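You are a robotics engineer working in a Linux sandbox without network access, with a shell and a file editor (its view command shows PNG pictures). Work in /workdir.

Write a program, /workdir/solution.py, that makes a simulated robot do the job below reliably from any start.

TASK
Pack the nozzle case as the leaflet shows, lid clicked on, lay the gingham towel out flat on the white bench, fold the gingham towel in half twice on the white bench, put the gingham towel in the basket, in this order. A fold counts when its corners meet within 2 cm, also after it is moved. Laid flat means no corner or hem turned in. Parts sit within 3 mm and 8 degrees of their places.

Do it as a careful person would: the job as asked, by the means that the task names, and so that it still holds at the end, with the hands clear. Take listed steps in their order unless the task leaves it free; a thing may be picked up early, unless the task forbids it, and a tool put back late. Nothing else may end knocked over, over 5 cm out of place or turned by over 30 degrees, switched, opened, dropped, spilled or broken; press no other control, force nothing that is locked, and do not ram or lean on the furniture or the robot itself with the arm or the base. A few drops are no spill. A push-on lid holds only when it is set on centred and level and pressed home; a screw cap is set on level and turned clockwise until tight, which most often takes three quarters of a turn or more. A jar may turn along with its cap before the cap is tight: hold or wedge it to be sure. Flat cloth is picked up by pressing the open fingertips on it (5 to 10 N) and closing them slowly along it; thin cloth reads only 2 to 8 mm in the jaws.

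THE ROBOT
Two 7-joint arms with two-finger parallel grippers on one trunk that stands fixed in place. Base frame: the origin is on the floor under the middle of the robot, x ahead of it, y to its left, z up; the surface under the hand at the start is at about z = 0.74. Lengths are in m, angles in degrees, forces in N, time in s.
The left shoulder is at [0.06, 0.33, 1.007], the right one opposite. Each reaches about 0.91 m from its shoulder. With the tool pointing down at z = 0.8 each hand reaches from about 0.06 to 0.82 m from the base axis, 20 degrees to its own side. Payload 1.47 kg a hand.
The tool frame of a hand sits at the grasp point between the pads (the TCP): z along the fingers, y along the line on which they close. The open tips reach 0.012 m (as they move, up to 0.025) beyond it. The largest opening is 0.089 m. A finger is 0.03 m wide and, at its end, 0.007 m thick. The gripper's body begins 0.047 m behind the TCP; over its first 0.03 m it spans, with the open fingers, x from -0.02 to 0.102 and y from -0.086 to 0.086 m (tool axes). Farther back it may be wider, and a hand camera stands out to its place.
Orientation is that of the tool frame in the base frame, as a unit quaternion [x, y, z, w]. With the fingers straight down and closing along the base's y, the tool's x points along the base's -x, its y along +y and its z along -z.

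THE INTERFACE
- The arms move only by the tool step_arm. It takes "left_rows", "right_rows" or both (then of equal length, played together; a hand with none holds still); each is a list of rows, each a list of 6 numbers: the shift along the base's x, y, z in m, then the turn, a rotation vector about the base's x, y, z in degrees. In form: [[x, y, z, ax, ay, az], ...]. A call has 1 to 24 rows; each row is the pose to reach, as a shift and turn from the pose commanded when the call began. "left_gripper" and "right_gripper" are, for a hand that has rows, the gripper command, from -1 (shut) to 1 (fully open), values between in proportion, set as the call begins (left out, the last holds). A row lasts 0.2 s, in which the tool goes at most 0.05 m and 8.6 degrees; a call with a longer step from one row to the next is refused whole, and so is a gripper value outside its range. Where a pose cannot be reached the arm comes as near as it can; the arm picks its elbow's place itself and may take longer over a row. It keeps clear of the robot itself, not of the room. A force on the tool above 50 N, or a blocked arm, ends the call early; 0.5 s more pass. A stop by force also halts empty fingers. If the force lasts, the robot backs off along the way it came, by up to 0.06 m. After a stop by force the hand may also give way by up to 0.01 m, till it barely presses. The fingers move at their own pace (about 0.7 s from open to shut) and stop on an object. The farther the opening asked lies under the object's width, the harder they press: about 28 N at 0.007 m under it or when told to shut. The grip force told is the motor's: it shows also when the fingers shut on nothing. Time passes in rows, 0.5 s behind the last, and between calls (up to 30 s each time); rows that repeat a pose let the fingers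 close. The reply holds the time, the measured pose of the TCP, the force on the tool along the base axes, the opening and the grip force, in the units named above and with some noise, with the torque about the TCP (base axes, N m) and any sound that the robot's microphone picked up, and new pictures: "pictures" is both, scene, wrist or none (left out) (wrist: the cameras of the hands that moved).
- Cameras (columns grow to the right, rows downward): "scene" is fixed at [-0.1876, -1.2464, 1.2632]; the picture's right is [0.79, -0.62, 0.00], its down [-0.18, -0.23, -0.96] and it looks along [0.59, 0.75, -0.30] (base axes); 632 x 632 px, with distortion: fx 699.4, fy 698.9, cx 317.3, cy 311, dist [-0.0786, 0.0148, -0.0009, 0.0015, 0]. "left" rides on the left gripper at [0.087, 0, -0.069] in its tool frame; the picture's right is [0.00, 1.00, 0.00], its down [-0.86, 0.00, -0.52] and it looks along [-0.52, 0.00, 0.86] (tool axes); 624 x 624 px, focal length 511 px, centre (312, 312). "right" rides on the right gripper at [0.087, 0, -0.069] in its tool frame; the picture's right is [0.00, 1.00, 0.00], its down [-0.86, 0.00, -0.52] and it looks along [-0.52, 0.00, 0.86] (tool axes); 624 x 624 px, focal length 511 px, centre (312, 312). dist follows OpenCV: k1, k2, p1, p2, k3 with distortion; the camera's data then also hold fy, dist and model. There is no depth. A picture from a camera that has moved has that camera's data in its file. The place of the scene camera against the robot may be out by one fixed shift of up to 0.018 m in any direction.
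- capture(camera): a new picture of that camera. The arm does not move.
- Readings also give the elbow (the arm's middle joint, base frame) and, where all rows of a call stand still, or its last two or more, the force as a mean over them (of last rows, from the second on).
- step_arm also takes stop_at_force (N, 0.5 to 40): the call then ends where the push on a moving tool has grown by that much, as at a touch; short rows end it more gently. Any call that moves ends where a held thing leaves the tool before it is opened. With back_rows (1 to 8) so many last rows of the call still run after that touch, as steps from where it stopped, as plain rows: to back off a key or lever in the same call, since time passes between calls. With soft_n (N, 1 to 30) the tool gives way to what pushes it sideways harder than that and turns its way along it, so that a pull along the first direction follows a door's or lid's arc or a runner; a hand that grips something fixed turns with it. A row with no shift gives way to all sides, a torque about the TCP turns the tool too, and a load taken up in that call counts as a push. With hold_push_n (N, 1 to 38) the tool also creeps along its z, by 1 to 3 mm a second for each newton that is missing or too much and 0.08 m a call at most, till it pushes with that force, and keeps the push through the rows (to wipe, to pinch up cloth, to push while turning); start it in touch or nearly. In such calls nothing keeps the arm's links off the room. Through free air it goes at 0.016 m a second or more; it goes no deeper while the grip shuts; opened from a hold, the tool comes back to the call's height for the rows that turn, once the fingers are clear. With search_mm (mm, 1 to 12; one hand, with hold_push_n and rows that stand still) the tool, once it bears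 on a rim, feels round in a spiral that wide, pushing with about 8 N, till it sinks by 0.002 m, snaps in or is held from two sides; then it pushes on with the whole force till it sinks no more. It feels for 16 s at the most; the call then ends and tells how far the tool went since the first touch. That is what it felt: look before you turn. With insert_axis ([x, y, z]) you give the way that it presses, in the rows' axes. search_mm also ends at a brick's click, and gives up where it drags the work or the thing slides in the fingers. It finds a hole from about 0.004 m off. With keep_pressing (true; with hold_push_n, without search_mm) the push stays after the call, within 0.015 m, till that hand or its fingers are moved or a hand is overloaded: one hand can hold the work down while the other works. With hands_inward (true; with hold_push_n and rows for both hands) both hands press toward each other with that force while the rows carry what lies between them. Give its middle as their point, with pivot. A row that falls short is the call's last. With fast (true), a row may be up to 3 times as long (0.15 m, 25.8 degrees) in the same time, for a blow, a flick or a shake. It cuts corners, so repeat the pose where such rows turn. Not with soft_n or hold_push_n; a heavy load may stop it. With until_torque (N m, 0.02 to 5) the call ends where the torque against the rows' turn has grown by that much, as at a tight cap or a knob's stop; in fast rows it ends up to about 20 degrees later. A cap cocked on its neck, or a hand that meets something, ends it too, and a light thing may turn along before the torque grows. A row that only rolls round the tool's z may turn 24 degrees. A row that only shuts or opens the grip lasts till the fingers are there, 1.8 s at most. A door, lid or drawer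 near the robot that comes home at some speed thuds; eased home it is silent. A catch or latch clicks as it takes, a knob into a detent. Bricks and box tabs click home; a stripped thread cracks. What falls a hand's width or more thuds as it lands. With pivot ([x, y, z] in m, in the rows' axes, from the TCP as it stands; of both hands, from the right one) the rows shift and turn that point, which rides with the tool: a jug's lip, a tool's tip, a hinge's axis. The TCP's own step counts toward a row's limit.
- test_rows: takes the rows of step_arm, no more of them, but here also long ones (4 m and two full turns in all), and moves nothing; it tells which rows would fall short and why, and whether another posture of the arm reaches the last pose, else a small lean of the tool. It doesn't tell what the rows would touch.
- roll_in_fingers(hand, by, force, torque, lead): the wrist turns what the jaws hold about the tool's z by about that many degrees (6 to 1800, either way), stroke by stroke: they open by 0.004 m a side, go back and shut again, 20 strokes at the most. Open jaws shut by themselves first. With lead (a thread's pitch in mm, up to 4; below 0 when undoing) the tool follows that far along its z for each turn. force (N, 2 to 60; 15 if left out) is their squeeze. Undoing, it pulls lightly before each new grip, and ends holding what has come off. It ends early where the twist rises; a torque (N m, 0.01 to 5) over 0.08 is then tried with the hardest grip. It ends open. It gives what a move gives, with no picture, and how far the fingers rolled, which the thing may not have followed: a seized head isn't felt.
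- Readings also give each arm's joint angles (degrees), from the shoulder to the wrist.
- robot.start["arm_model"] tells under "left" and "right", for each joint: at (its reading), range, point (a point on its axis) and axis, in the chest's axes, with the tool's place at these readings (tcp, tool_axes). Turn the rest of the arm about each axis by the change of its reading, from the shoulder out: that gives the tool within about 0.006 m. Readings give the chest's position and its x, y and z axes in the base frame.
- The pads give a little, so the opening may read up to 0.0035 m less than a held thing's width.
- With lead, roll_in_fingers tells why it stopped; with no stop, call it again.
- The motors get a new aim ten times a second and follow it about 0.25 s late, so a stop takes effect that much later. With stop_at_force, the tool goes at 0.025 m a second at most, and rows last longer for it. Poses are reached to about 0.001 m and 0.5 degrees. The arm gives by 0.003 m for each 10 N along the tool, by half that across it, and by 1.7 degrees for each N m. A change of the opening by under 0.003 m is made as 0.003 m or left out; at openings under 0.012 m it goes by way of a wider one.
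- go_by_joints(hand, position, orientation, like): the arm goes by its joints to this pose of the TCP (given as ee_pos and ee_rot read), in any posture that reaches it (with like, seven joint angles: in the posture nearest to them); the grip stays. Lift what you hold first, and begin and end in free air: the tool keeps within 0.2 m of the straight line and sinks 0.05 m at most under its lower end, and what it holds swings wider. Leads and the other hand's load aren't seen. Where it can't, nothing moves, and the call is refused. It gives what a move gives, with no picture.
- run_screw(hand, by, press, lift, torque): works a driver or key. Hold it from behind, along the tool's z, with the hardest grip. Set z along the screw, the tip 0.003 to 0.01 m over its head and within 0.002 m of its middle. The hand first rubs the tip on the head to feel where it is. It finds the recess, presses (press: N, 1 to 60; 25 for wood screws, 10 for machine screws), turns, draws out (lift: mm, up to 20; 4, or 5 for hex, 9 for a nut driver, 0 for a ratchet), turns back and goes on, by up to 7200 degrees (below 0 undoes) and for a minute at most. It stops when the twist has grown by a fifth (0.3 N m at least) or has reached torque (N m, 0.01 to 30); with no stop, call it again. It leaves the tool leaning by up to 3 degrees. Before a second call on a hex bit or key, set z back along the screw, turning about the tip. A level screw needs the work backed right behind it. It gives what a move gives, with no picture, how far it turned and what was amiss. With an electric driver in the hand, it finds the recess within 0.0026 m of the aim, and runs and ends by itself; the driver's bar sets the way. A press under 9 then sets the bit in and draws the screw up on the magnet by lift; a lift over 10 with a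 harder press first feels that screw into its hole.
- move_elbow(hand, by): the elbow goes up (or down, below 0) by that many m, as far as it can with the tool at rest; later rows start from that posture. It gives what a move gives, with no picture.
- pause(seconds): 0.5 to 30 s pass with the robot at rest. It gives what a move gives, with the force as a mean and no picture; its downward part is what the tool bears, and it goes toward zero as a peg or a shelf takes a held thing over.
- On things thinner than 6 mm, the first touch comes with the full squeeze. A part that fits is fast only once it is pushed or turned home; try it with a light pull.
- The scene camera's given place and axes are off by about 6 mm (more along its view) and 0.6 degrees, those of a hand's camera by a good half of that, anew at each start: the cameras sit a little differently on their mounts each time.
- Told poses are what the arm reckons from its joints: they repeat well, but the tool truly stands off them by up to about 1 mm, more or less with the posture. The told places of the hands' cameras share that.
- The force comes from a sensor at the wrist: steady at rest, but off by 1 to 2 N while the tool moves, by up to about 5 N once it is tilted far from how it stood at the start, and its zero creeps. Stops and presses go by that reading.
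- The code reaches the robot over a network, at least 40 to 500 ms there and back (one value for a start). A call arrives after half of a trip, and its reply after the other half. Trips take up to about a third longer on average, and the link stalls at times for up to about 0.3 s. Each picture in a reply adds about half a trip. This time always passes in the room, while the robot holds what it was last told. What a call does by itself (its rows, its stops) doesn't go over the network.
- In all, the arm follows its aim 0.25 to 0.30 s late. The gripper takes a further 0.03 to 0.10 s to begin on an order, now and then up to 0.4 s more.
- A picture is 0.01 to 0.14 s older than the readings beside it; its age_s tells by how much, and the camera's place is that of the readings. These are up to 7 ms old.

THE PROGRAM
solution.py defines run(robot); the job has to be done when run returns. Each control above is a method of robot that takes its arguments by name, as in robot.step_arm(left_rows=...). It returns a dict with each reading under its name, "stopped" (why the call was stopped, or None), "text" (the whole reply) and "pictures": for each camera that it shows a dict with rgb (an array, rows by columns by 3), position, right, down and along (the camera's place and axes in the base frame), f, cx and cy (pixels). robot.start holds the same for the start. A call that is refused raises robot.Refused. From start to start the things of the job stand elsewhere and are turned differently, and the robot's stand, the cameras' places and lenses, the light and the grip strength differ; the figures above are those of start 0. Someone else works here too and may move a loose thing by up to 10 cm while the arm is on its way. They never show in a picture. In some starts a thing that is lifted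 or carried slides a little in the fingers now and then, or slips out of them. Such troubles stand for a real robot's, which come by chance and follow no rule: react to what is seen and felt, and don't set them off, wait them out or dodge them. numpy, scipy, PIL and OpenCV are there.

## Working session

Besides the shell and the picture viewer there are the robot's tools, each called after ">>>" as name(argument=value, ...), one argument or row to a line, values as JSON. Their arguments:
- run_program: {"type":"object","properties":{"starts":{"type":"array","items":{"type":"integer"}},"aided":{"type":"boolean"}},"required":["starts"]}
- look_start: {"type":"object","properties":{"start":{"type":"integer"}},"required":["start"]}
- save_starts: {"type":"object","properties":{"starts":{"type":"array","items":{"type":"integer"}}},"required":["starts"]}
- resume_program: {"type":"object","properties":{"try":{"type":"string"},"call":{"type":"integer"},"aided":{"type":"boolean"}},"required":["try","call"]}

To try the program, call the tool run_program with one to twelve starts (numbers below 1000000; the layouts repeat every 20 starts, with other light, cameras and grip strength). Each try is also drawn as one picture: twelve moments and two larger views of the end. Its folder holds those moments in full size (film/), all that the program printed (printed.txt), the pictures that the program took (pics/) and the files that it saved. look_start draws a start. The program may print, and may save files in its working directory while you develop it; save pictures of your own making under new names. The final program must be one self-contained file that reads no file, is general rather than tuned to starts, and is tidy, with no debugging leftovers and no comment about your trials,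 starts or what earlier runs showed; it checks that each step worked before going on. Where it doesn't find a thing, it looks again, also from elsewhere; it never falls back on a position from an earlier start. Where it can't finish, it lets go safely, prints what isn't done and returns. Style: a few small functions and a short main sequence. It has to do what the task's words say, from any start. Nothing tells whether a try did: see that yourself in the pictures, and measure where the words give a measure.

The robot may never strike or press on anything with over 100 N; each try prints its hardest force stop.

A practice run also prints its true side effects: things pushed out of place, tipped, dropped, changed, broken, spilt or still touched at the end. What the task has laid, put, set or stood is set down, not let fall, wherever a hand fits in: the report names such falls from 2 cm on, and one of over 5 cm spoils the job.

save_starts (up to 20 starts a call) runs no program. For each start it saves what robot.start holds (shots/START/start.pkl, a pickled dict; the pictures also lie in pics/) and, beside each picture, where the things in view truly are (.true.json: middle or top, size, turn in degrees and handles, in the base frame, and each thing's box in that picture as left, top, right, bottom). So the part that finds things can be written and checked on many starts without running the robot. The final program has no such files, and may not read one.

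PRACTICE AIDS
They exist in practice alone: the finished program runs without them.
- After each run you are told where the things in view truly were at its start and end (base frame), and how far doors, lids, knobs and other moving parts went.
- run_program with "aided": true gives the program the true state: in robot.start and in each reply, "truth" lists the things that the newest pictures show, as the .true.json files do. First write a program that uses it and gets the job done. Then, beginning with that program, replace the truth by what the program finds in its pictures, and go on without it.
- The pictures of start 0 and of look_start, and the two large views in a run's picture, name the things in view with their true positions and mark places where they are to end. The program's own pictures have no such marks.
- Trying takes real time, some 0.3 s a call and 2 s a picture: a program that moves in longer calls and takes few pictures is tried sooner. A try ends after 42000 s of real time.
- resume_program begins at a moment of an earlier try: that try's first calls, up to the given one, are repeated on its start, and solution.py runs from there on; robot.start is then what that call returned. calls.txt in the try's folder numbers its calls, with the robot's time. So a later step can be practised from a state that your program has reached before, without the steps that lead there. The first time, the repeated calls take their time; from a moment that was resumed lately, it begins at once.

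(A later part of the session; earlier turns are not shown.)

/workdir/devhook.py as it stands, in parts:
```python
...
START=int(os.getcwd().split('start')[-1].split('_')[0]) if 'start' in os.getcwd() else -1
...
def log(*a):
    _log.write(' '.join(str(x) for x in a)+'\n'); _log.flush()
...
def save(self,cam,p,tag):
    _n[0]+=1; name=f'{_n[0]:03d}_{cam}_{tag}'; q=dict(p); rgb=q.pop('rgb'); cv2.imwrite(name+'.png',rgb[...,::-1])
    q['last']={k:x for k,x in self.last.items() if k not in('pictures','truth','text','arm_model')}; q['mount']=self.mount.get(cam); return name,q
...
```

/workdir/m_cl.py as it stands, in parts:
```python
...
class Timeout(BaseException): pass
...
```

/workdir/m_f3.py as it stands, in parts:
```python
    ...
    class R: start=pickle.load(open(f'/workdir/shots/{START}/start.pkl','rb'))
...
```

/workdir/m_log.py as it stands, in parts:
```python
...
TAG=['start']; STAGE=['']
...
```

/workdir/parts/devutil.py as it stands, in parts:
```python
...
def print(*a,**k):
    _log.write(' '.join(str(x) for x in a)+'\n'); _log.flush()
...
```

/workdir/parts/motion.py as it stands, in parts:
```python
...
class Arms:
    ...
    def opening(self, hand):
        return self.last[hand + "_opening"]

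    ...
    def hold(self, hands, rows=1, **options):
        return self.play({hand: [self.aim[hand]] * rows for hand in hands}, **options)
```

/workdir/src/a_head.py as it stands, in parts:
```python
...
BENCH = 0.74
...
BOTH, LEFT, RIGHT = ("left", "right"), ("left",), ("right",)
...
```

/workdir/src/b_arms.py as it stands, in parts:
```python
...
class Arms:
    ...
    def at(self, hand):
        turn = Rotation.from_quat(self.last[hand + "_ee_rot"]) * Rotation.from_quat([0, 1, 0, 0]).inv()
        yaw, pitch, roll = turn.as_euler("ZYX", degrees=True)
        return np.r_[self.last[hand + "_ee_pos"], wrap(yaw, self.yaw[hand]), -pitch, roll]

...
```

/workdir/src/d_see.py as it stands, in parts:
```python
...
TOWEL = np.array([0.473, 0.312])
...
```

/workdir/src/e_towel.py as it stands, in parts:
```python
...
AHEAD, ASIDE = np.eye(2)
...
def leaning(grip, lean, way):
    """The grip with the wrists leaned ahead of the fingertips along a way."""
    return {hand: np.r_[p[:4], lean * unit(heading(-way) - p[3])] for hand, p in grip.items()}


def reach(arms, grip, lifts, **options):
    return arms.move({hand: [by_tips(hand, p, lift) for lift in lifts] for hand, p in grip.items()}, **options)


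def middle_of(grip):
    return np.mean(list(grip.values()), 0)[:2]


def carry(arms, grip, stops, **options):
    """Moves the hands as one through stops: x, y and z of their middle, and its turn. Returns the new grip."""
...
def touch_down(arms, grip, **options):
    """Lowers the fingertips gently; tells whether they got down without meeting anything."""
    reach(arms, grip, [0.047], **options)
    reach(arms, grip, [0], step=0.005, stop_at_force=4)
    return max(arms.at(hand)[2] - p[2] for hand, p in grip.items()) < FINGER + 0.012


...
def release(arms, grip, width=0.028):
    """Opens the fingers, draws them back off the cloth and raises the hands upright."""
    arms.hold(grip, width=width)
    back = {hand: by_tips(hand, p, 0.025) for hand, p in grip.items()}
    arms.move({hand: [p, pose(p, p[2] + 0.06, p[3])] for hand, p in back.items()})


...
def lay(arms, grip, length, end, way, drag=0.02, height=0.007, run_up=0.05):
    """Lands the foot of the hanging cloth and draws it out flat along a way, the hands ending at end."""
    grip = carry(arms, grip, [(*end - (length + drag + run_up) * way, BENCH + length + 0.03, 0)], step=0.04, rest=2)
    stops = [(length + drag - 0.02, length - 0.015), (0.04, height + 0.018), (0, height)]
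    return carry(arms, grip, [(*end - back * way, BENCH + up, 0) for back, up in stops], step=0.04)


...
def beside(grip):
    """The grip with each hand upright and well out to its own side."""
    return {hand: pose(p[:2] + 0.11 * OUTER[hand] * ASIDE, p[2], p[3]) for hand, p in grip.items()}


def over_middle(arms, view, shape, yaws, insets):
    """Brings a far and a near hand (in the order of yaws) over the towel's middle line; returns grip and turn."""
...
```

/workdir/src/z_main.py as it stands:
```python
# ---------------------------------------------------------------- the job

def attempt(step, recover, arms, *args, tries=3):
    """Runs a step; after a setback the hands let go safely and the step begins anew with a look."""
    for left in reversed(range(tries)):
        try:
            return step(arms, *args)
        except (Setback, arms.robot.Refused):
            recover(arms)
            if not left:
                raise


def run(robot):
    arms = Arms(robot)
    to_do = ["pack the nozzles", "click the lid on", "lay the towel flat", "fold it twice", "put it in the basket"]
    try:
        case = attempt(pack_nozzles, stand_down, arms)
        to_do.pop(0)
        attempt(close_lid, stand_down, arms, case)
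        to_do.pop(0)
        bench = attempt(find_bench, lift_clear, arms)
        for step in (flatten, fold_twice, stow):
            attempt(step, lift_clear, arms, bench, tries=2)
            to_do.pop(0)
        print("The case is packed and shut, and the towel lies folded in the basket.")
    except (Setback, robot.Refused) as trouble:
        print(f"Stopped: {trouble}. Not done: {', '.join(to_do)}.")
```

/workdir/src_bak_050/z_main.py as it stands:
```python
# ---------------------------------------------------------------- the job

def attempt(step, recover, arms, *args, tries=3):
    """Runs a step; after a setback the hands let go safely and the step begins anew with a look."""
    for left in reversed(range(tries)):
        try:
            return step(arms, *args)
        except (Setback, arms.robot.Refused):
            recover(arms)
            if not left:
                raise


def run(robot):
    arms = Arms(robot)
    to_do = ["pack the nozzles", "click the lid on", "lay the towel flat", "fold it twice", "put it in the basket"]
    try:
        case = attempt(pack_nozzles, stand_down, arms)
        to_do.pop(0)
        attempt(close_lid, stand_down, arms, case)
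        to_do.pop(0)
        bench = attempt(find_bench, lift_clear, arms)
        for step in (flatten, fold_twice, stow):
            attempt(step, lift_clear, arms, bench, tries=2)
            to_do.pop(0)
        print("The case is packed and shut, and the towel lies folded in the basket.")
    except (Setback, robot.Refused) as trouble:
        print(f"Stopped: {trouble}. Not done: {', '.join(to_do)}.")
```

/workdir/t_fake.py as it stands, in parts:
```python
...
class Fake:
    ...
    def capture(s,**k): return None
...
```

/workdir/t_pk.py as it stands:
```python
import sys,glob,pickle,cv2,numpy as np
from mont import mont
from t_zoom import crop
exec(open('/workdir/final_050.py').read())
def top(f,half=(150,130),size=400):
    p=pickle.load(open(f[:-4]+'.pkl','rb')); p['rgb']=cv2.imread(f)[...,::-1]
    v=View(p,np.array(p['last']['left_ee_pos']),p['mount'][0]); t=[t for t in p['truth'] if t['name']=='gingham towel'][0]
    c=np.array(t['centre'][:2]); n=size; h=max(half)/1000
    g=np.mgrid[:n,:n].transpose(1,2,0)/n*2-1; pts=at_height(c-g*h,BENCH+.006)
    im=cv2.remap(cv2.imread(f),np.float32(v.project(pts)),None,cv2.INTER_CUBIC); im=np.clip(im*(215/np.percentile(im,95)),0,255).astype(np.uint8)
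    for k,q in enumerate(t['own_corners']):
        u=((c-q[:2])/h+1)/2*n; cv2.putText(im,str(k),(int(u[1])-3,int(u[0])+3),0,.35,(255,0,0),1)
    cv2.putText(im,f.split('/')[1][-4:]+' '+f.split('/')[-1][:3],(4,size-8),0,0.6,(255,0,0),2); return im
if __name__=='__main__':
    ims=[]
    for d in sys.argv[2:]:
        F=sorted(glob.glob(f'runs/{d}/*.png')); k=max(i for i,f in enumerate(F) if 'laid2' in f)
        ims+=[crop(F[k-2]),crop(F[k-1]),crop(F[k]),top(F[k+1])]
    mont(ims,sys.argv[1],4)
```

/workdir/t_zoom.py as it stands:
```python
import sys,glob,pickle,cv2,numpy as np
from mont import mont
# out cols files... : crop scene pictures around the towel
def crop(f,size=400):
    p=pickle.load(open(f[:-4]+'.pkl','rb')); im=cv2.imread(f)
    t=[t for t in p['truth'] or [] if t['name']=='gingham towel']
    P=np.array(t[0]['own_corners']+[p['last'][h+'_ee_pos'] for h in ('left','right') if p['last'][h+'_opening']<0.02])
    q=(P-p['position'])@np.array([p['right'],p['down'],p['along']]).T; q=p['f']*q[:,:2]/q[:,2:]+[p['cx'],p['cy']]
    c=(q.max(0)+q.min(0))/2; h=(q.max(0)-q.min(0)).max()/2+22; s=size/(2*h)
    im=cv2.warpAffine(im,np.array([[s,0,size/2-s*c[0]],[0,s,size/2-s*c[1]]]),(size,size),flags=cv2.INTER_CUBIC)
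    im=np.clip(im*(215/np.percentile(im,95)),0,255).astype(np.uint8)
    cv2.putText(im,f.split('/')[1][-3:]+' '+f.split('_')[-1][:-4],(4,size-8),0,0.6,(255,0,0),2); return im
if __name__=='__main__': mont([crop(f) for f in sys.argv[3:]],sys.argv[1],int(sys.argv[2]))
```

```bash
cd /workdir && cat src/d_see.py; cat m_f3.py; cat f3var_pinch.py; cat q3.py; cat devhook.py
```

```text
# ---------------------------------------------------------------- seeing the bench, the towel and the basket

TOWEL = np.array([0.473, 0.312])
BASKET, RIM = np.array([0.231, 0.306]), 0.785
Bench = namedtuple("Bench", "front middle half")


def disc(mm):
    return cv2.getStructuringElement(cv2.MORPH_ELLIPSE, (2 * mm + 1, 2 * mm + 1))


class Plan:
    """A view redrawn from straight above, one pixel a millimetre, with x down the rows."""

    def __init__(self, view, centre=None, half=(300, 330), z=BENCH + 0.002):
        self.origin = (view.position[:2] + [0.04, 0] if centre is None else centre) - np.array(half) / 1000
        points = at_height(self.origin + np.mgrid[:2 * half[0] + 1, :2 * half[1] + 1].transpose(1, 2, 0) / 1000, z)
        white = np.median(view.rgb[view.grey > np.percentile(view.grey, 85)], 0)
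        pixels = np.float32(view.project(points))
        rgb = cv2.remap(view.rgb / white, pixels, None, cv2.INTER_LINEAR, borderValue=(0.7,) * 3)
        red, green, blue = np.log(cv2.GaussianBlur(rgb, (0, 0), 1) + 0.06).transpose(2, 0, 1)
        self.grey, self.brown = (red + green + blue) / 3, green - blue
        self.pink = np.minimum(red - green, (red + 2 * blue) / 3 - green + 0.03)

    def towel(self):
        red = cv2.dilate(cv2.erode(np.uint8(self.pink > 0.26), disc(1)), disc(22))
        return cv2.morphologyEx(red * (self.pink > 0.075), cv2.MORPH_CLOSE, disc(14))

    def outline(self, mask):
        """The outline of the largest patch of a mask, in the base frame; None if there is none to speak of."""
        outlines = cv2.findContours(np.uint8(mask), cv2.RETR_EXTERNAL, cv2.CHAIN_APPROX_NONE)[0]
        outlines = [outline for outline in outlines if cv2.contourArea(outline) > 0.01 * mask.size]
        return self.origin + max(outlines, key=cv2.contourArea)[:, 0, ::-1] / 1000 if outlines else None


def free_bench(view):
    """The bench's front edge, and the middle and half the width of the free space around the towel, or None."""
    plan = Plan(view)
    towel = plan.towel()
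    if plan.outline(towel) is None:
        return None
    middle = int(np.nonzero(towel)[1].mean())
    profile = np.median(np.exp(plan.grey[:, max(middle - 120, 0):middle + 120]), 1)
    front = np.argmax(profile[6:350] - profile[:344]) + 3
    grey = cv2.GaussianBlur(plan.grey, (0, 0), 1)
    edges = (np.abs(2 * grey - np.roll(grey, 4, 1) - np.roll(grey, -4, 1)) > 0.12) > cv2.dilate(towel, disc(25))
    taken = np.r_[0, np.flatnonzero(edges[front + 40:front + 340].sum(0) > 8), len(grey.T)]
    right, left = plan.origin[1] + np.array([taken[taken <= middle].max(), taken[taken > middle].min()]) / 1000
    return Bench(plan.origin[0] + front / 1000, (left + right) / 2, (left - right) / 2)


def find_basket(view):
    """The middle of the basket and the heading of its length; None unless all of it is seen."""
    plan = Plan(view, z=RIM)
    outline = plan.outline(cv2.morphologyEx(np.uint8(plan.brown > 0.2), cv2.MORPH_OPEN, disc(2)))
    if outline is not None:
        centre, size, angle = cv2.minAreaRect(np.float32(outline))
        if np.all(np.abs(np.sort(size) - BASKET) < 0.015):
            return np.r_[centre, wrap(angle + 90 * (size[0] < size[1]), period=180)]


Shape = namedtuple("Shape", "outline corners sides blunt area")


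def towel_shape(view, z=BENCH + 0.002):
    """The towel's corners (near left, near right, far right, far left), the sides after them and how blunt they are."""
    plan = Plan(view, z=z)
    outline = plan.outline(plan.towel())
    if outline is None:
        return None
    outwards = wrap(cv2.minAreaRect(np.float32(outline))[2], period=90) + np.array([135, 225, 315, 45])
    corners = outline[np.argmax(outline @ unit(outwards).T, 0)]
    blunt = []
    for corner, outward in zip(corners, outwards):
        around = outline[np.linalg.norm(outline - corner, axis=1) < 0.06] - corner
        blunt.append((around @ unit(outward + np.array([-45, 45])).T).max(0).sum() / np.sqrt(2))
    sides = np.linalg.norm(np.roll(corners, -1, 0) - corners, axis=1)
    return Shape(outline, corners, sides, np.array(blunt), cv2.contourArea(np.float32(outline)) / TOWEL.prod())


def lies_in(shape, basket):
    if shape is None or shape.area < 0.2:
        return False
    return np.all(np.abs((shape.outline - basket[:2]) @ unit(basket[2] + np.array([90, 0])).T) < BASKET / 2)


def middle_line(shape):
    """The near and far ends of the line half way between the towel's left and right sides."""
    near, far = shape.corners[:2].mean(0), shape.corners[2:].mean(0)
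    axes, length = unit(heading(far - near) + np.array([0, 90])), np.linalg.norm(far - near)
    local = (shape.outline - near) @ axes.T
    local = local[np.abs(local[:, 0] / length - 0.5) < 0.4]
    line = np.mean([np.polyfit(*local[local[:, 1] * side > 0].T, 1) for side in (-1, 1)], 0)
    return [near + np.array([along, np.polyval(line, along)]) @ axes for along in (0, length)]


def corner_shift(close, corner, outward, z=BENCH + 0.002):
    """How far a corner of the towel lies off its expected place in a close view; None if it is not there."""
    plan = Plan(close, corner, (60, 60), z)
    outline = plan.outline(plan.towel())
    if outline is not None:
        out = (outline - corner) @ unit(outward) - np.maximum(np.linalg.norm(outline - corner, axis=1) - 0.03, 0) / 2
        shift = outline[out > out.max() - 0.0015].mean(0) - corner
        return shift if np.linalg.norm(shift) < 0.025 else None


def edge_shift(close, spot, outward):
    """How far the edge of the folded towel lies beyond a spot in a close view; None if it is not there."""
    plan = Plan(close, spot, (40, 60), BENCH + 0.012)
    outline = plan.outline(plan.towel())
    if outline is not None:
        out, along = ((outline - spot) @ unit(outward + np.array([0, 90])).T).T
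        shift = out[np.abs(along) < 0.015].max(initial=-1)
        return shift * unit(outward) if abs(shift) < 0.025 else None


def weave_shift(close, far, spot):
    """How far the checks at a spot of a far view lie off it in a close view; None unless the two agree."""
    fit = cv2.matchTemplate(Plan(close, spot, (41, 41)).pink, Plan(far, spot, (30, 30)).pink, cv2.TM_CCOEFF_NORMED)
    return (np.array(np.unravel_index(fit.argmax(), fit.shape)) - 11) / 1000 if fit.max() > 0.55 else None


import json
def truth(arms,tag):
    r=arms.robot.capture(camera='scene'); name,q=save(arms,'scene',r['pictures']['scene'],tag); q['truth']=r.get('truth'); pickle.dump(q,open(name+'.pkl','wb'))
    T=[t for t in r.get('truth') or [] if t['name']=='gingham towel']
    return (np.array(T[0]['own_corners'])*1000,T[0]['top_z']*1000-740) if T else (np.zeros((4,3)),0)
REF=[None]
def tell(arms,tag,rel=False):
    C,top=truth(arms,tag); R=(C-(REF[0] if rel else C.mean(0))).round().astype(int)
    if REF[0] is None: REF[0]=C
    print(tag,'' if rel else '%.0f/%.0f'%tuple(max(np.linalg.norm((a-b)[:k]) for a in C for b in C) for k in (2,3)),'y',*R[:,1],'x',*R[:,0],'z',*(C[:,2]-740).round().astype(int),'t%.0f'%top,'o',*['%.1f'%(arms.opening(h)*1000) for h in BOTH])
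trace('weave_shift')
WN=[0]
def snap(arms,tag,hand='left'):
    WN[0]+=1; p=arms.robot.capture(camera=hand)['pictures'][hand]; cv2.imwrite('w%02d_%s.png'%(WN[0],tag),p['rgb'][...,::-1])
exec(open('/workdir/f3var.py').read())
def run(robot):
    Q=json.load(open('/workdir/queue.json')); v=Q.pop(0); json.dump(Q,open('/workdir/queue.json','w')); print(v)
    arms=Arms(robot); arms.yaw={'left':180,'right':180}
    class R: start=pickle.load(open(f'/workdir/shots/{START}/start.pkl','rb'))
    arms.mount={h:(m[0],1) for h,m in Arms(R).mount.items()}
    bench=Bench(*v['bench']) if 'bench' in v else None
    if bench is None:
        bench=find_bench(arms); print('bench',*['%.4f'%x for x in bench])
    arms.elbow_limit=bench.middle+bench.half+BASKET[0]-.06
    try: experiment(arms,bench,v)
    except Setback as e: print('SETBACK',e)
def deep_pinch(arms,grip,v):
    touch_down(arms,grip); arms.hold(grip,rows=3,hold_push_n=v.get('push',8))
    C,_=truth(arms,'x'); print('off',*['%.1f'%(arms.at(h)[1]*1000-C[:,1].mean()) for h in BOTH],'in %.0f'%(arms.at('left')[0]*1000-C[:,0].mean())); snap(arms,'open')
    for w in v.get('widths',(.035,.026,.017)):
        arms.hold(grip,hold_push_n=v.get('push',8),width=w); snap(arms,'%.0f'%(arms.opening('left')*1000))
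    tell(arms,'drawn',True)
    if v.get('ease',1): arms.hold(BOTH,rows=4,hold_push_n=2); arms.hold(BOTH,rows=2,width=0)
    else: arms.hold(BOTH,rows=2,hold_push_n=v.get('push',8),width=0)
    tell(arms,'shut',True); snap(arms,'shut')
def experiment(arms,bench,v):
    view,shape=survey(arms,bench); tell(arms,'once')
    length=TOWEL[1]/2-v.get('short',0.02)
    grip,turn=over_middle(arms,view,shape,{"left":180,"right":180},v.get('insets',(0.03,0.011)))
    grip={h:p+[0,v.get('off',0)/1000,0,0,0,0] for h,p in grip.items()}
    if 'w' in v: arms.hold(BOTH,width=v['w'])
    deep_pinch(arms,grip,v)
    reach(arms,grip,[.02],step=.02); snap(arms,'up')
    grip=carry(arms,grip,[(*middle_of(grip),BENCH+length+0.035,-turn)],step=0.035,rest=2); tell(arms,'hang'); snap(arms,'hang')
    end=np.array([bench.front+0.19,bench.middle-bench.half+length+0.08])
    grip=lay(arms,leaning(grip,v.get('lean',45),ASIDE),length,end,ASIDE,drag=0.04,height=v.get('height',0.012),run_up=0.025)
    release(arms,grip,0.02); reach(arms,beside(grip),[0.12]); tell(arms,'laid')
    if v.get('stow'): stow(arms,bench); tell(arms,'basket')
    else: survey(arms,bench)
import json,sys
Q=json.load(open('/workdir/queue.json'))
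json.dump(Q+[eval('dict('+a+')') for a in sys.argv[1:]],open('/workdir/queue.json','w'))
import pickle, os, time, builtins
np.set_printoptions(precision=4, suppress=True, linewidth=200)
START=int(os.getcwd().split('start')[-1].split('_')[0]) if 'start' in os.getcwd() else -1
T0=time.time(); _log=open('log.txt','a'); _n=[0]; TRUTH={}
def log(*a):
    _log.write(' '.join(str(x) for x in a)+'\n'); _log.flush()
def short(x):
    if isinstance(x,(Arms,View)): return ''
    if hasattr(x,'_fields') and hasattr(x,'name'): return x.name
    if isinstance(x,(tuple,list)): return '('+' '.join(short(y) for y in x)+')'
    if isinstance(x,dict): return '{'+' '.join(k[0]+':'+short(y) for k,y in x.items())+'}'
    if isinstance(x,np.ndarray) and x.size>16: return 'arr'
    if isinstance(x,float): return '%.4f'%x
    if callable(x): return ''
    return str(x).replace('\n','')
def trace(*names):
    for name in names:
        def wrapf(f,name=name):
            def g(*a,**k):
                try: r=f(*a,**k)
                except Exception as e: log('  !',name,short(a),'RAISED',repr(e)[:200]); raise
                log('  >',name,short(a)[:150],'=',short(r)[:300]); return r
            return g
        globals()[name]=wrapf(globals()[name])
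_look=Arms.look
def save(self,cam,p,tag):
    _n[0]+=1; name=f'{_n[0]:03d}_{cam}_{tag}'; q=dict(p); rgb=q.pop('rgb'); cv2.imwrite(name+'.png',rgb[...,::-1])
    q['last']={k:x for k,x in self.last.items() if k not in('pictures','truth','text','arm_model')}; q['mount']=self.mount.get(cam); return name,q
def look(self,hand):
    import sys
    v=_look(self,hand); fr=sys._getframe(1)
    name,q=save(self,hand,self.last['pictures'][hand],fr.f_code.co_name.replace('<','').replace('>','')); q['truth']=self.last.get('truth'); pickle.dump(q,open(name+'.pkl','wb'))
    log('LOOK',name,'t=',self.last['time_s'],'real=%.0f'%(time.time()-T0),'mountq %.2f'%self.mount[hand][1]); logtruth(q['truth'])
    return v
Arms.look=look
def scene(self,tag):
    r=self.robot.capture(camera='scene'); name,q=save(self,'scene',r['pictures']['scene'],tag); q['truth']=r.get('truth'); pickle.dump(q,open(name+'.pkl','wb')); log('SCENE',name); logtruth(q['truth'])
def logtruth(T):
    for t in T or []:
        if t['name']=='gingham towel':
            s=str(t['own_corners'])+' top %s open %s'%(t['top_z'],t['lies_open'])
            if TRUTH.get('towel')!=s: TRUTH['towel']=s; log('     TRUE towel',s)
        elif 'nozzle' in t['name'] and 'leaflet' not in t['name']:
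            key=(t['name'],)+tuple(np.round(np.array(t['centre'])/0.004).astype(int))
            if key not in TRUTH: TRUTH[key]=1; log('     TRUE',t['name'],t['centre'],t['yaw'],'tilt',t['tilt'],t['foot_top_z'])
_play=Arms.play
def play(self,rows,width=None,**o):
    try: return _play(self,rows,width,**o)
    finally:
        l=self.last
        if 'pictures' not in o: log('   ',l['time_s'],*[f"{h[0]}{np.round(self.at(h),4).tolist()[:3]}y{self.at(h)[3]:.0f} F{l[h+'_contact_force']} o{l[h+'_opening']*1000:.1f} e{np.round(l[h+'_elbow'],2).tolist()}" for h in rows],'' if width is None else 'w%.3f'%width,o or '',('STOP '+l['stopped'][:110]) if l['stopped'] else '',*[x for x in l['text'].split('\n') if x.startswith('heard') or 'leant' in x])
Arms.play=play
```

```bash
cd /workdir && cat m_cl.py; echo ------; cat m_hooks.py; echo ------; cat build.py; echo -----; cat sumst.py; echo ----; cat f3var_drape.py; echo ----; cat t_ov.py; cat t_w.py; nproc; free -g
```

```text
exec(open('/workdir/m_log.py').read())
V={}
class Timeout(BaseException): pass
_play2=Arms.play
def play2(self,*a,**k):
    if self.last['time_s']>LIMIT: raise Timeout()
    return _play2(self,*a,**k)
Arms.play=play2
_run=run
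LIMIT=560
def pack_nozzles(arms): return None
def close_lid(arms,case): arms.move({'right':pose((0.45,-0.33),0.9,150)})
def run(robot):
    try: _run(robot)
    except Timeout: log('TIMEOUT'); print('timeout')
------
trace('free_bench','find_basket','weave_shift','corner_shift','edge_shift','touch_down')
TAG=['start']; STAGE=['']
_survey=survey
def survey(arms,bench):
    view,s=_survey(arms,bench)
    log('STATE',TAG[0],np.round(s.sides*1000).astype(int).tolist(),np.round(s.blunt*1000).astype(int).tolist(),'%.3f'%s.area); return view,s
def after(name,tag=None,state=None):
    f=globals()[name]
    def g(arms,*a,**k):
        if state: TAG[0]=state(*a)
        try: r=f(arms,*a,**k)
        except Setback as e: log('MISS',name,e); TAG[0]+='miss'; raise
        if name=='stretch': log('GAP %.0f'%((r['left'][1]-r['right'][1])*1000))
        if tag and STAGE[0]: scene(arms,tag+STAGE[0])
        return r
    globals()[name]=g
after('pinch','pinched'); after('lay','laid'); after('stretch'); after('take_crease','pinched')
after('spread',state=lambda b,s,side,flip:f'spread{"nf"[int(flip)]}{side}'); after('iron',state=lambda *a:'wiped'); after('uncurl',state=lambda *a:'flat')
after('fold_once',state=lambda *a:'fold1'); after('fold_again',state=lambda *a:'fold2'); after('centre')
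_carry=carry
def carry(arms,grip,stops,**o):
    r=_carry(arms,grip,stops,**o)
    if STAGE[0] and (o.get('rest') or STAGE[0]=='3'): scene(arms,'hang'+STAGE[0])
    return r
def retry(arms,bench,f,vs):
    for k in range(3):
        try: f(arms,bench,*vs); return survey(arms,bench)
        except Setback as e:
            if 'missed' not in str(e): raise
            vs=survey(arms,bench)
    raise Setback('pinch')
def basket(arms,bench,s):
    f,m,_=bench; STAGE[0]='3'
    B=look_around(arms,(f+0.17,m+0.39),0.52,find_basket,'basket','left')[0]
    for k in range(3):
        try: g=take_crease(arms,s); break
        except Setback:
            if k==2: raise
            s=survey(arms,bench)[1]
    log('   w0.000 hold_push  o%.1f'%(arms.opening('left')*1000)); log('SCENE x_pinched3'); to_basket(arms,g,B)
    arms.move({'left':overhead('left',B[:2]-[0.03,0],1.15)},width=WIDE); arms.look('left'); log('STATE basket')
def run(robot):
    arms=Arms(robot); log(arms.mount); log('VAR',V)
    try: body(arms); print('done',arms.last['time_s'])
    except Setback as e:
        log('SETBACK',e); print('setback',str(e)[:80]); scene(arms,'setback')
------
import sys,glob
# usage: build.py [dev_main.py]  -> solution.py
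src=''.join(open(f).read() for f in sorted(glob.glob('/workdir/src/[a-y]_*.py')))
if len(sys.argv)>1:
    src+=(open('/workdir/src/z_main.py').read() if glob.glob('/workdir/src/z_main.py') else '')+'\n'+open('/workdir/devhook.py').read()+'\n'+open(sys.argv[1]).read()
else: src+=open('/workdir/src/z_main.py').read()
open('/workdir/solution.py','w').write(src); compile(src,'solution.py','exec'); print(len(src.split('\n')),'lines')
-----
import sys,re,glob
# compact story of each try: states, gaps, pinch openings, misses
for d in sorted(glob.glob(f'runs/{sys.argv[1]}_*')):
    if len(sys.argv)>2 and not any(d.endswith(x) for x in sys.argv[2:]): continue
    out=[]; on=False
    for l in open(d+'/log.txt'):
        l=l.strip()
        if l.startswith('STEP flatten'): on=True
        if not on: continue
        if l.startswith('STATE'): out.append(l[6:].replace(', ',',').replace('miss','!').replace('spread','s'))
        elif l.startswith('GAP'): out.append('g'+l[4:])
        elif l.startswith('MISS'): out.append('<'+l[5:60]+'>')
        elif 'w0.000' in l and 'hold_push' in l and '> ' not in l: out.append('o'+'/'.join(re.findall(r' o(\d\S+)',l)))
    s=' '.join(out); print(d.split('start')[-1],s[:int(1500 if len(sys.argv)>2 else 900)]); print()
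----
def experiment(arms,bench,v):
    view,shape=survey(arms,bench); tell(arms,'once')
    corners={'right':shape.corners[2],'left':shape.corners[1]}; turn=heading(corners['right']-corners['left'])
    ins=v.get('ins',.010)
    grip={h:pose(c+OUTER[h]*v.get('along',.012)*unit(turn)+ins*unit(turn+90),CLOTH,180+turn) for h,c in corners.items()}
    reach(arms,beside(grip),[.13],width=.04)
    hover(arms,grip,.04,lambda h,w: corner_shift(w,corners[h],turn-90-45*OUTER[h]))
    touch_down(arms,grip); arms.hold(grip,rows=3,hold_push_n=6); snap(arms,'open','right')
    for w in (.028,.016,0):
        arms.hold(grip,rows=1+(w==0),hold_push_n=6,width=w); snap(arms,'%.0f'%(w*1000),'right')
    tell(arms,'shut',True)
    L=TOWEL[1]-.016; x=bench.front+.19; y0=bench.middle-bench.half+.08; m=middle_of(grip)
    grip=carry(arms,grip,[(m[0],m[1]+.05,BENCH+.1,0),(x,m[1]+.05,BENCH+L+.03,-turn)],step=.04)
    grip=carry(arms,grip,[(x,y0-.05,BENCH+L+.03,0)],step=.04,rest=2); tell(arms,'hang'); snap(arms,'hang','right')
    s=v.get('s',.16); r=v.get('r',.015)
    grip=carry(arms,grip,[(x,y0+.02,BENCH+L-.015,0),(x,y0+s,BENCH+L-s+r,0)],step=.04); tell(arms,'half'); snap(arms,'half','right')
    grip=carry(arms,grip,[(x,y0+.07,BENCH+.07,0)],step=.03); C,_=truth(arms,'back'); snap(arms,'back','right')
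    foot=C[:2].mean(0)/1000; print('foot',*np.round((C[:2,:2]-[x*1000+118,y0*1000]).ravel()))
    far=grip['right'][:2]; aim=foot[:2]+[-.012,v.get('end',.012)]; m=middle_of(grip)+aim-far
    grip=carry(arms,grip,[(m[0],m[1]+.015,BENCH+.025,0),(*m,BENCH+v.get('height',.01),0)],step=.02); tell(arms,'down'); snap(arms,'down','right')
    release(arms,grip); snap(arms,'free','right'); reach(arms,beside(grip),[0.12]); tell(arms,'laid')
    if v.get('stow'): stow(arms,bench); tell(arms,'basket')
    else: survey(arms,bench)
----
import sys,glob,json,cv2,numpy as np
from mont import mont
# t_ov.py out cols size RUNDIR... : all overview pictures of tries (left camera high up)
ims=[]
for d in sys.argv[4:]:
    d,_,first=d.partition(':')
    for f in sorted(glob.glob(f'runs/{d}/pics/*_left.json'),key=lambda f:int(f.split('/')[-1].split('_')[0])):
        j=json.load(open(f)); n=int(f.split('/')[-1].split('_')[0])
        if j['position'][2]>1.2 and n>int(first or 0):
            im=cv2.imread(f[:-5]+'.png')[40:470,40:584]; im=np.clip(im*(215/np.percentile(im,95)),0,255).astype(np.uint8)
            cv2.putText(im,d[-4:]+' %d'%n,(4,420),0,1.1,(255,0,0),3); ims.append(im)
mont(ims,sys.argv[1],int(sys.argv[2]),int(sys.argv[3])); print(len(ims))
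import sys,glob,cv2,numpy as np
from mont import mont
from t_zoom import crop
from t_pk import top
# t_w.py cols size RUN... : wrist close-ups, scene crops, last top view
ims=[]
for d in sys.argv[3:]:
    d,_,only=d.partition(':'); ok=lambda f: not only or any(f.endswith('_'+o+'.png') for o in only.split(','))
    for f in sorted(glob.glob(f'runs/{d}_*/w*.png')):
        if ok(f): im=cv2.imread(f)[60:480,102:522]; im=np.clip(im*(215/np.percentile(im,95)),0,255).astype(np.uint8); cv2.putText(im,d+f.split('/')[-1][3:-4],(4,410),0,.9,(255,0,0),2); ims.append(im)
    ims+=[crop(f) for f in sorted(glob.glob(f'runs/{d}_*/0*_scene_*.png'))[1:] if ok(f)]
    try: ims.append(top(sorted(glob.glob(f'runs/{d}_*/0*_left_*.png'))[-1]))
    except Exception as e: print(e)
mont(ims,'v/a.png',int(sys.argv[1]),int(sys.argv[2]))
2
               total        used        free      shared  buff/cache   available
Mem:               3           0           3           0           0           3
Swap:              0           0           0
```

```bash
cd /workdir && cat m_log.py; cat sumfold.py; cat sump.py | head -40; python3 t_w.py 5 230 064 && ls runs | tail -12
```

```text
trace('free_bench','find_basket','weave_shift','corner_shift','edge_shift','touch_down')
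TAG=['start']; STAGE=['']
_survey=survey
def survey(arms,bench):
    view,s=_survey(arms,bench)
    log('STATE',TAG[0],np.round(s.sides*1000).astype(int).tolist(),np.round(s.blunt*1000).astype(int).tolist(),'%.3f'%s.area); return view,s
def after(name,tag=None,state=None):
    f=globals()[name]
    def g(arms,*a,**k):
        if state: TAG[0]=state(*a)
        try: r=f(arms,*a,**k)
        except Setback as e: log('MISS',name,e); TAG[0]+='miss'; raise
        if name=='stretch': log('GAP %.0f'%((r['left'][1]-r['right'][1])*1000))
        if tag and STAGE[0]: scene(arms,tag+STAGE[0])
        return r
    globals()[name]=g
after('pinch','pinched'); after('lay','laid'); after('stretch'); after('take_crease','pinched')
after('spread',state=lambda b,s,side,flip:f'spread{"nf"[int(flip)]}{side}'); after('iron',state=lambda *a:'wiped'); after('knead_corner',state=lambda s,i,inset,*a:'flat' if inset<.03 else 'tease%d'%i)
after('fold_once',state=lambda *a:'fold1'); after('fold_again',state=lambda *a:'fold2'); after('centre')
_carry=carry
def carry(arms,grip,stops,**o):
    r=_carry(arms,grip,stops,**o)
    if STAGE[0] and (o.get('rest') or STAGE[0]=='3'): scene(arms,'hang'+STAGE[0])
    return r

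def stage(name,tag):
    f=globals()[name]
    def g(arms,*a,**k):
        STAGE[0]=tag; log('STEP',name,arms.last['time_s'])
        try: return f(arms,*a,**k)
        except Exception as e: log('SETBACK',name,repr(e)[:150]); raise
    globals()[name]=g
for n,t in (('pack_nozzles',''),('close_lid',''),('flatten',''),('fold_once','1'),('fold_again','2'),('stow','3'),('stand_down',''),('put_down','')): stage(n,t)
trace('find_box','pick_nozzle','held_foot','set_nozzle','empty_pegs','pick_lid','press_lid','align_lid')
_to_basket=to_basket
def to_basket(arms,*a):
    log('   w0.000 hold_push  o%.1f'%(arms.opening('left')*1000)); log('SCENE x_pinched3'); _to_basket(arms,*a)
_lies_in=lies_in
def lies_in(s,b):
    r=_lies_in(s,b)
    if r: log('STATE basket',np.round(s.sides*1000).astype(int).tolist())
    return r
import sys,re,ast,glob,numpy as np
# per stage: corner mismatch for fold order B
def fmt(v): return '('+' '.join('%d'%round(x) for x in v)+')'
for d in sorted(glob.glob(f'runs/{sys.argv[1]}_*')):
    L=open(d+'/log.txt').read().split('\n'); C=None; out=[]; tag=None; on=False
    def show(tag):
        if C is None: return
        if '1' in tag: out.append(f'\n    {tag} c0-c1{fmt(C[0]-C[1])} c3-c2{fmt(C[3]-C[2])} z{top:.0f}')
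        else: out.append(f'\n    {tag} '+''.join(fmt(c) for c in C-np.r_[C.mean(0)[:2],740])+f' max{max(np.linalg.norm((p-q)[:2]) for p in C for q in C):.0f} z{top:.0f}')
    for i,l in enumerate(L):
        m=re.search(r'TRUE towel (\[\[.*\]\]) top (\S+)',l)
        if m: C,top=np.array(ast.literal_eval(m[1]))*1000,(float(m[2])-.74)*1000
        if tag and 'TRUE' not in l: show(tag); tag=None
        if l.startswith('SCENE'):
            t=l.split('_')[-1]
            if 'pinched' in t: on=True
            if on and not t.startswith('pinched1') and not t.startswith('pinched2'): tag=t
        elif l.startswith('STATE') and on: show(l.split()[1]); out.append(' '.join(l.split()[2:]).replace(', ',' '))
        elif 'w0.000' in l and 'hold_push' in l and '> ' not in l: last='s'+'/'.join(re.findall(r' o(\d\S+)',l))
        elif l.startswith(('VAR','SETBACK','MISS')) and on: out.append(l[:50])
        if l.startswith('SCENE') and 'pinched' in l: out.append(last)
    if on: print(d[5:],*out)
import sys,glob,pickle,re,numpy as np
# fold 2: draw-in of each corner in the pinch, and results
def C(f):
    p=pickle.load(open(f,'rb')); t=[t for t in p['truth'] or [] if t['name']=='gingham towel']
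    return (np.array(t[0]['own_corners'])*1000 if t else None),p['last']
def sp(c): return '%2.0f/%2.0f'%tuple(max(np.linalg.norm((a-b)[:k]) for a in c for b in c) for k in (2,3))
def row(v): return ' '.join('%3d'%round(x) for x in v)
for d in sorted(glob.glob(f'runs/{sys.argv[1]}_*')):
    F=sorted(glob.glob(d+'/*.pkl'))
    for k,f in enumerate(F):
        if 'pinched2' in f:
            a,_=C(F[k-1]); b,l=C(f); mid=a.mean(0)
            s=f"{d[-4:]} x0 {row(a[:,0]-mid[0])} z0 {row(a[:,2]-740)} off {l['left_ee_pos'][1]*1000-mid[1]:4.1f} in {l['left_ee_pos'][0]*1000-mid[0]:3.0f} | draw {row((b-a)[:,1]*np.sign(mid[1]-a[:,1]))} dx {row((b-a)[:,0])}"
            if k+3<len(F) and 'hang2' in F[k+1]:
                h,l=C(F[k+1]); e,_=C(F[k+3]); s+=f" o{l['left_opening']*1000:.1f},{l['right_opening']*1000:.1f} | hz {row(h[:,2]-740)} | {sp(e)}"
            print(s)
060_start1314
060_start1315
060_start1319
061_start1312
062_start1312
064_start1312
065_start1312
066_start1312
067_start1312
068_start1312
069_start1313
070_start1312
```

View /workdir/v/a.png

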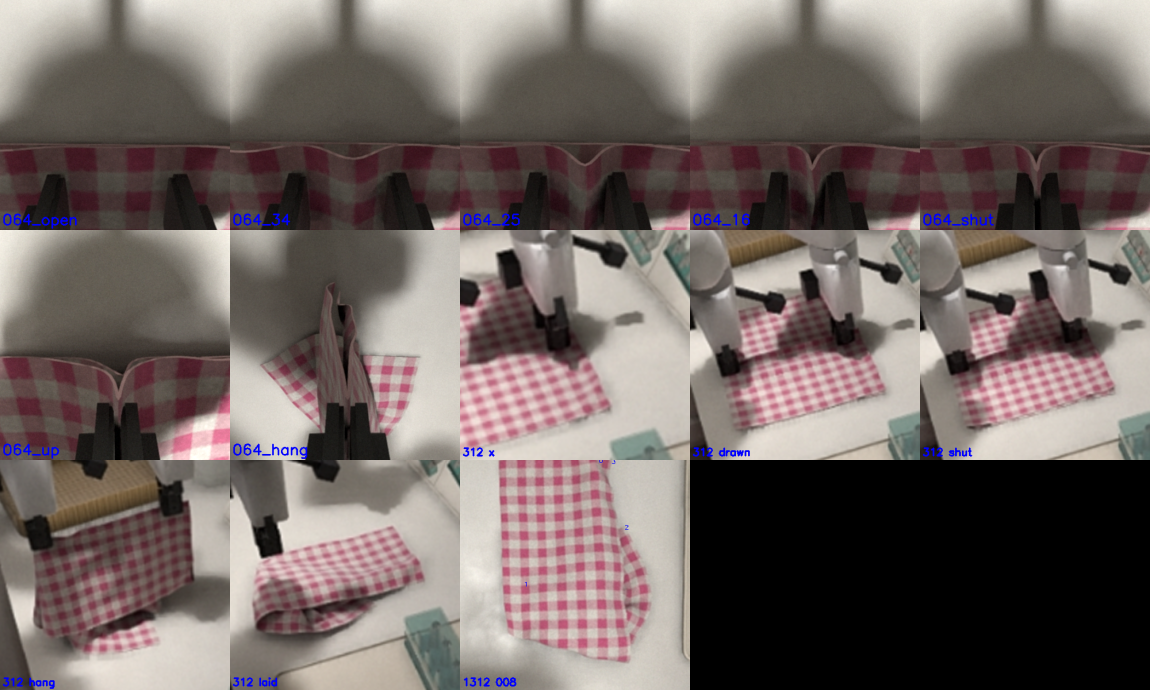

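```bash
cd /workdir
cat > m_p3.py <<'E'
exec(open('/workdir/m_cl.py').read())
V=dict(push=(20,32)[START//2%2],inset=.018)
def truth(arms,tag):
    r=arms.robot.capture(camera='scene'); name,q=save(arms,'scene',r['pictures']['scene'],tag); q['truth']=r.get('truth'); pickle.dump(q,open(name+'.pkl','wb'))
    T=[t for t in r.get('truth') or [] if t['name']=='gingham towel']
    return (np.array(T[0]['own_corners'])*1000,T[0]['top_z']*1000-740) if T else (np.zeros((4,3)),0)
REF=[None]
def tell(arms,tag,rel=False):
    C,top=truth(arms,tag); R=(C-(REF[0] if rel else C.mean(0))).round().astype(int)
    if tag=='pressed': REF[0]=C
    log('TELL',tag,'' if rel else '%.0f/%.0f'%tuple(max(np.linalg.norm((a-b)[:k]) for a in C for b in C) for k in (2,3)),'y',*R[:,1],'x',*R[:,0],'z',*(C[:,2]-740).round().astype(int),'o',*['%.1f'%(arms.opening(h)*1000) for h in BOTH],'off %.1f in %.0f'%(arms.at('left')[1]*1000-C[:,1].mean(),arms.at('left')[0]*1000-C[:,0].mean()) if tag=='pressed' else '')
WN=[0]
def snap(arms,tag,hand='left'):
    WN[0]+=1; arms.hold([hand],pictures='wrist') if 0 else None
    p=arms.robot.capture(camera=hand)['pictures'][hand]; q=dict(p); cv2.imwrite('w%02d_%s.png'%(WN[0],tag),q.pop('rgb')[...,::-1]); q['tcp']=arms.at(hand); q['mount']=arms.mount[hand]; pickle.dump(q,open('w%02d_%s.pk'%(WN[0],tag),'wb'))
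def fold_again(arms,bench,view,shape):
    STAGE[0]=''; log('TELL VAR',V,'t',arms.last['time_s']); TAG[0]='fold2'
    length=TOWEL[1]/2-0.02; push=V['push']
    grip,turn=over_middle(arms,view,shape,{"left":180,"right":180},(V['inset'],0.011))
    touch_down(arms,grip); arms.hold(grip,rows=3,hold_push_n=6); arms.hold(grip,rows=4,hold_push_n=push); tell(arms,'pressed'); snap(arms,'open')
    for w in (.035,.026,.017): arms.hold(grip,hold_push_n=push,width=w)
    tell(arms,'drawn',True); snap(arms,'drawn')
    arms.hold(BOTH,rows=6,hold_push_n=2); arms.hold(BOTH,rows=2,width=0); tell(arms,'shut',True)
    reach(arms,grip,[.02],step=.02); snap(arms,'up')
    if arms.opening('left')<.003: log('TELL lost'); raise Timeout()
    grip=carry(arms,grip,[(*middle_of(grip),BENCH+length+0.035,-turn)],step=0.035,rest=2); tell(arms,'hang'); snap(arms,'hang')
    end=np.array([bench.front+0.19,bench.middle-bench.half+length+0.08])
    grip=lay(arms,leaning(grip,45,ASIDE),length,end,ASIDE,drag=0.04,height=0.012,run_up=0.025)
    release(arms,grip,0.02); reach(arms,beside(grip),[0.12]); tell(arms,'laid')
_stow=stow
def stow(arms,bench):
    _stow(arms,bench); tell(arms,'basket')
LIMIT=450
E
cat > sumt.py <<'E'
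import sys,glob
for d in sorted(glob.glob(f'runs/{sys.argv[1]}_*')):
    L=[l.strip() for l in open(d+'/log.txt')]
    print(d[-4:],*[l[5:]+'\n    ' for l in L if l.startswith('TELL') and (len(sys.argv)<3 or l.split()[1] in sys.argv[2:])],*[l[:60] for l in L if l.startswith(('MISS','SETBACK','TIMEOUT'))][:4])
E
python3 build.py m_p3.py
```

```text
1162 lines
```

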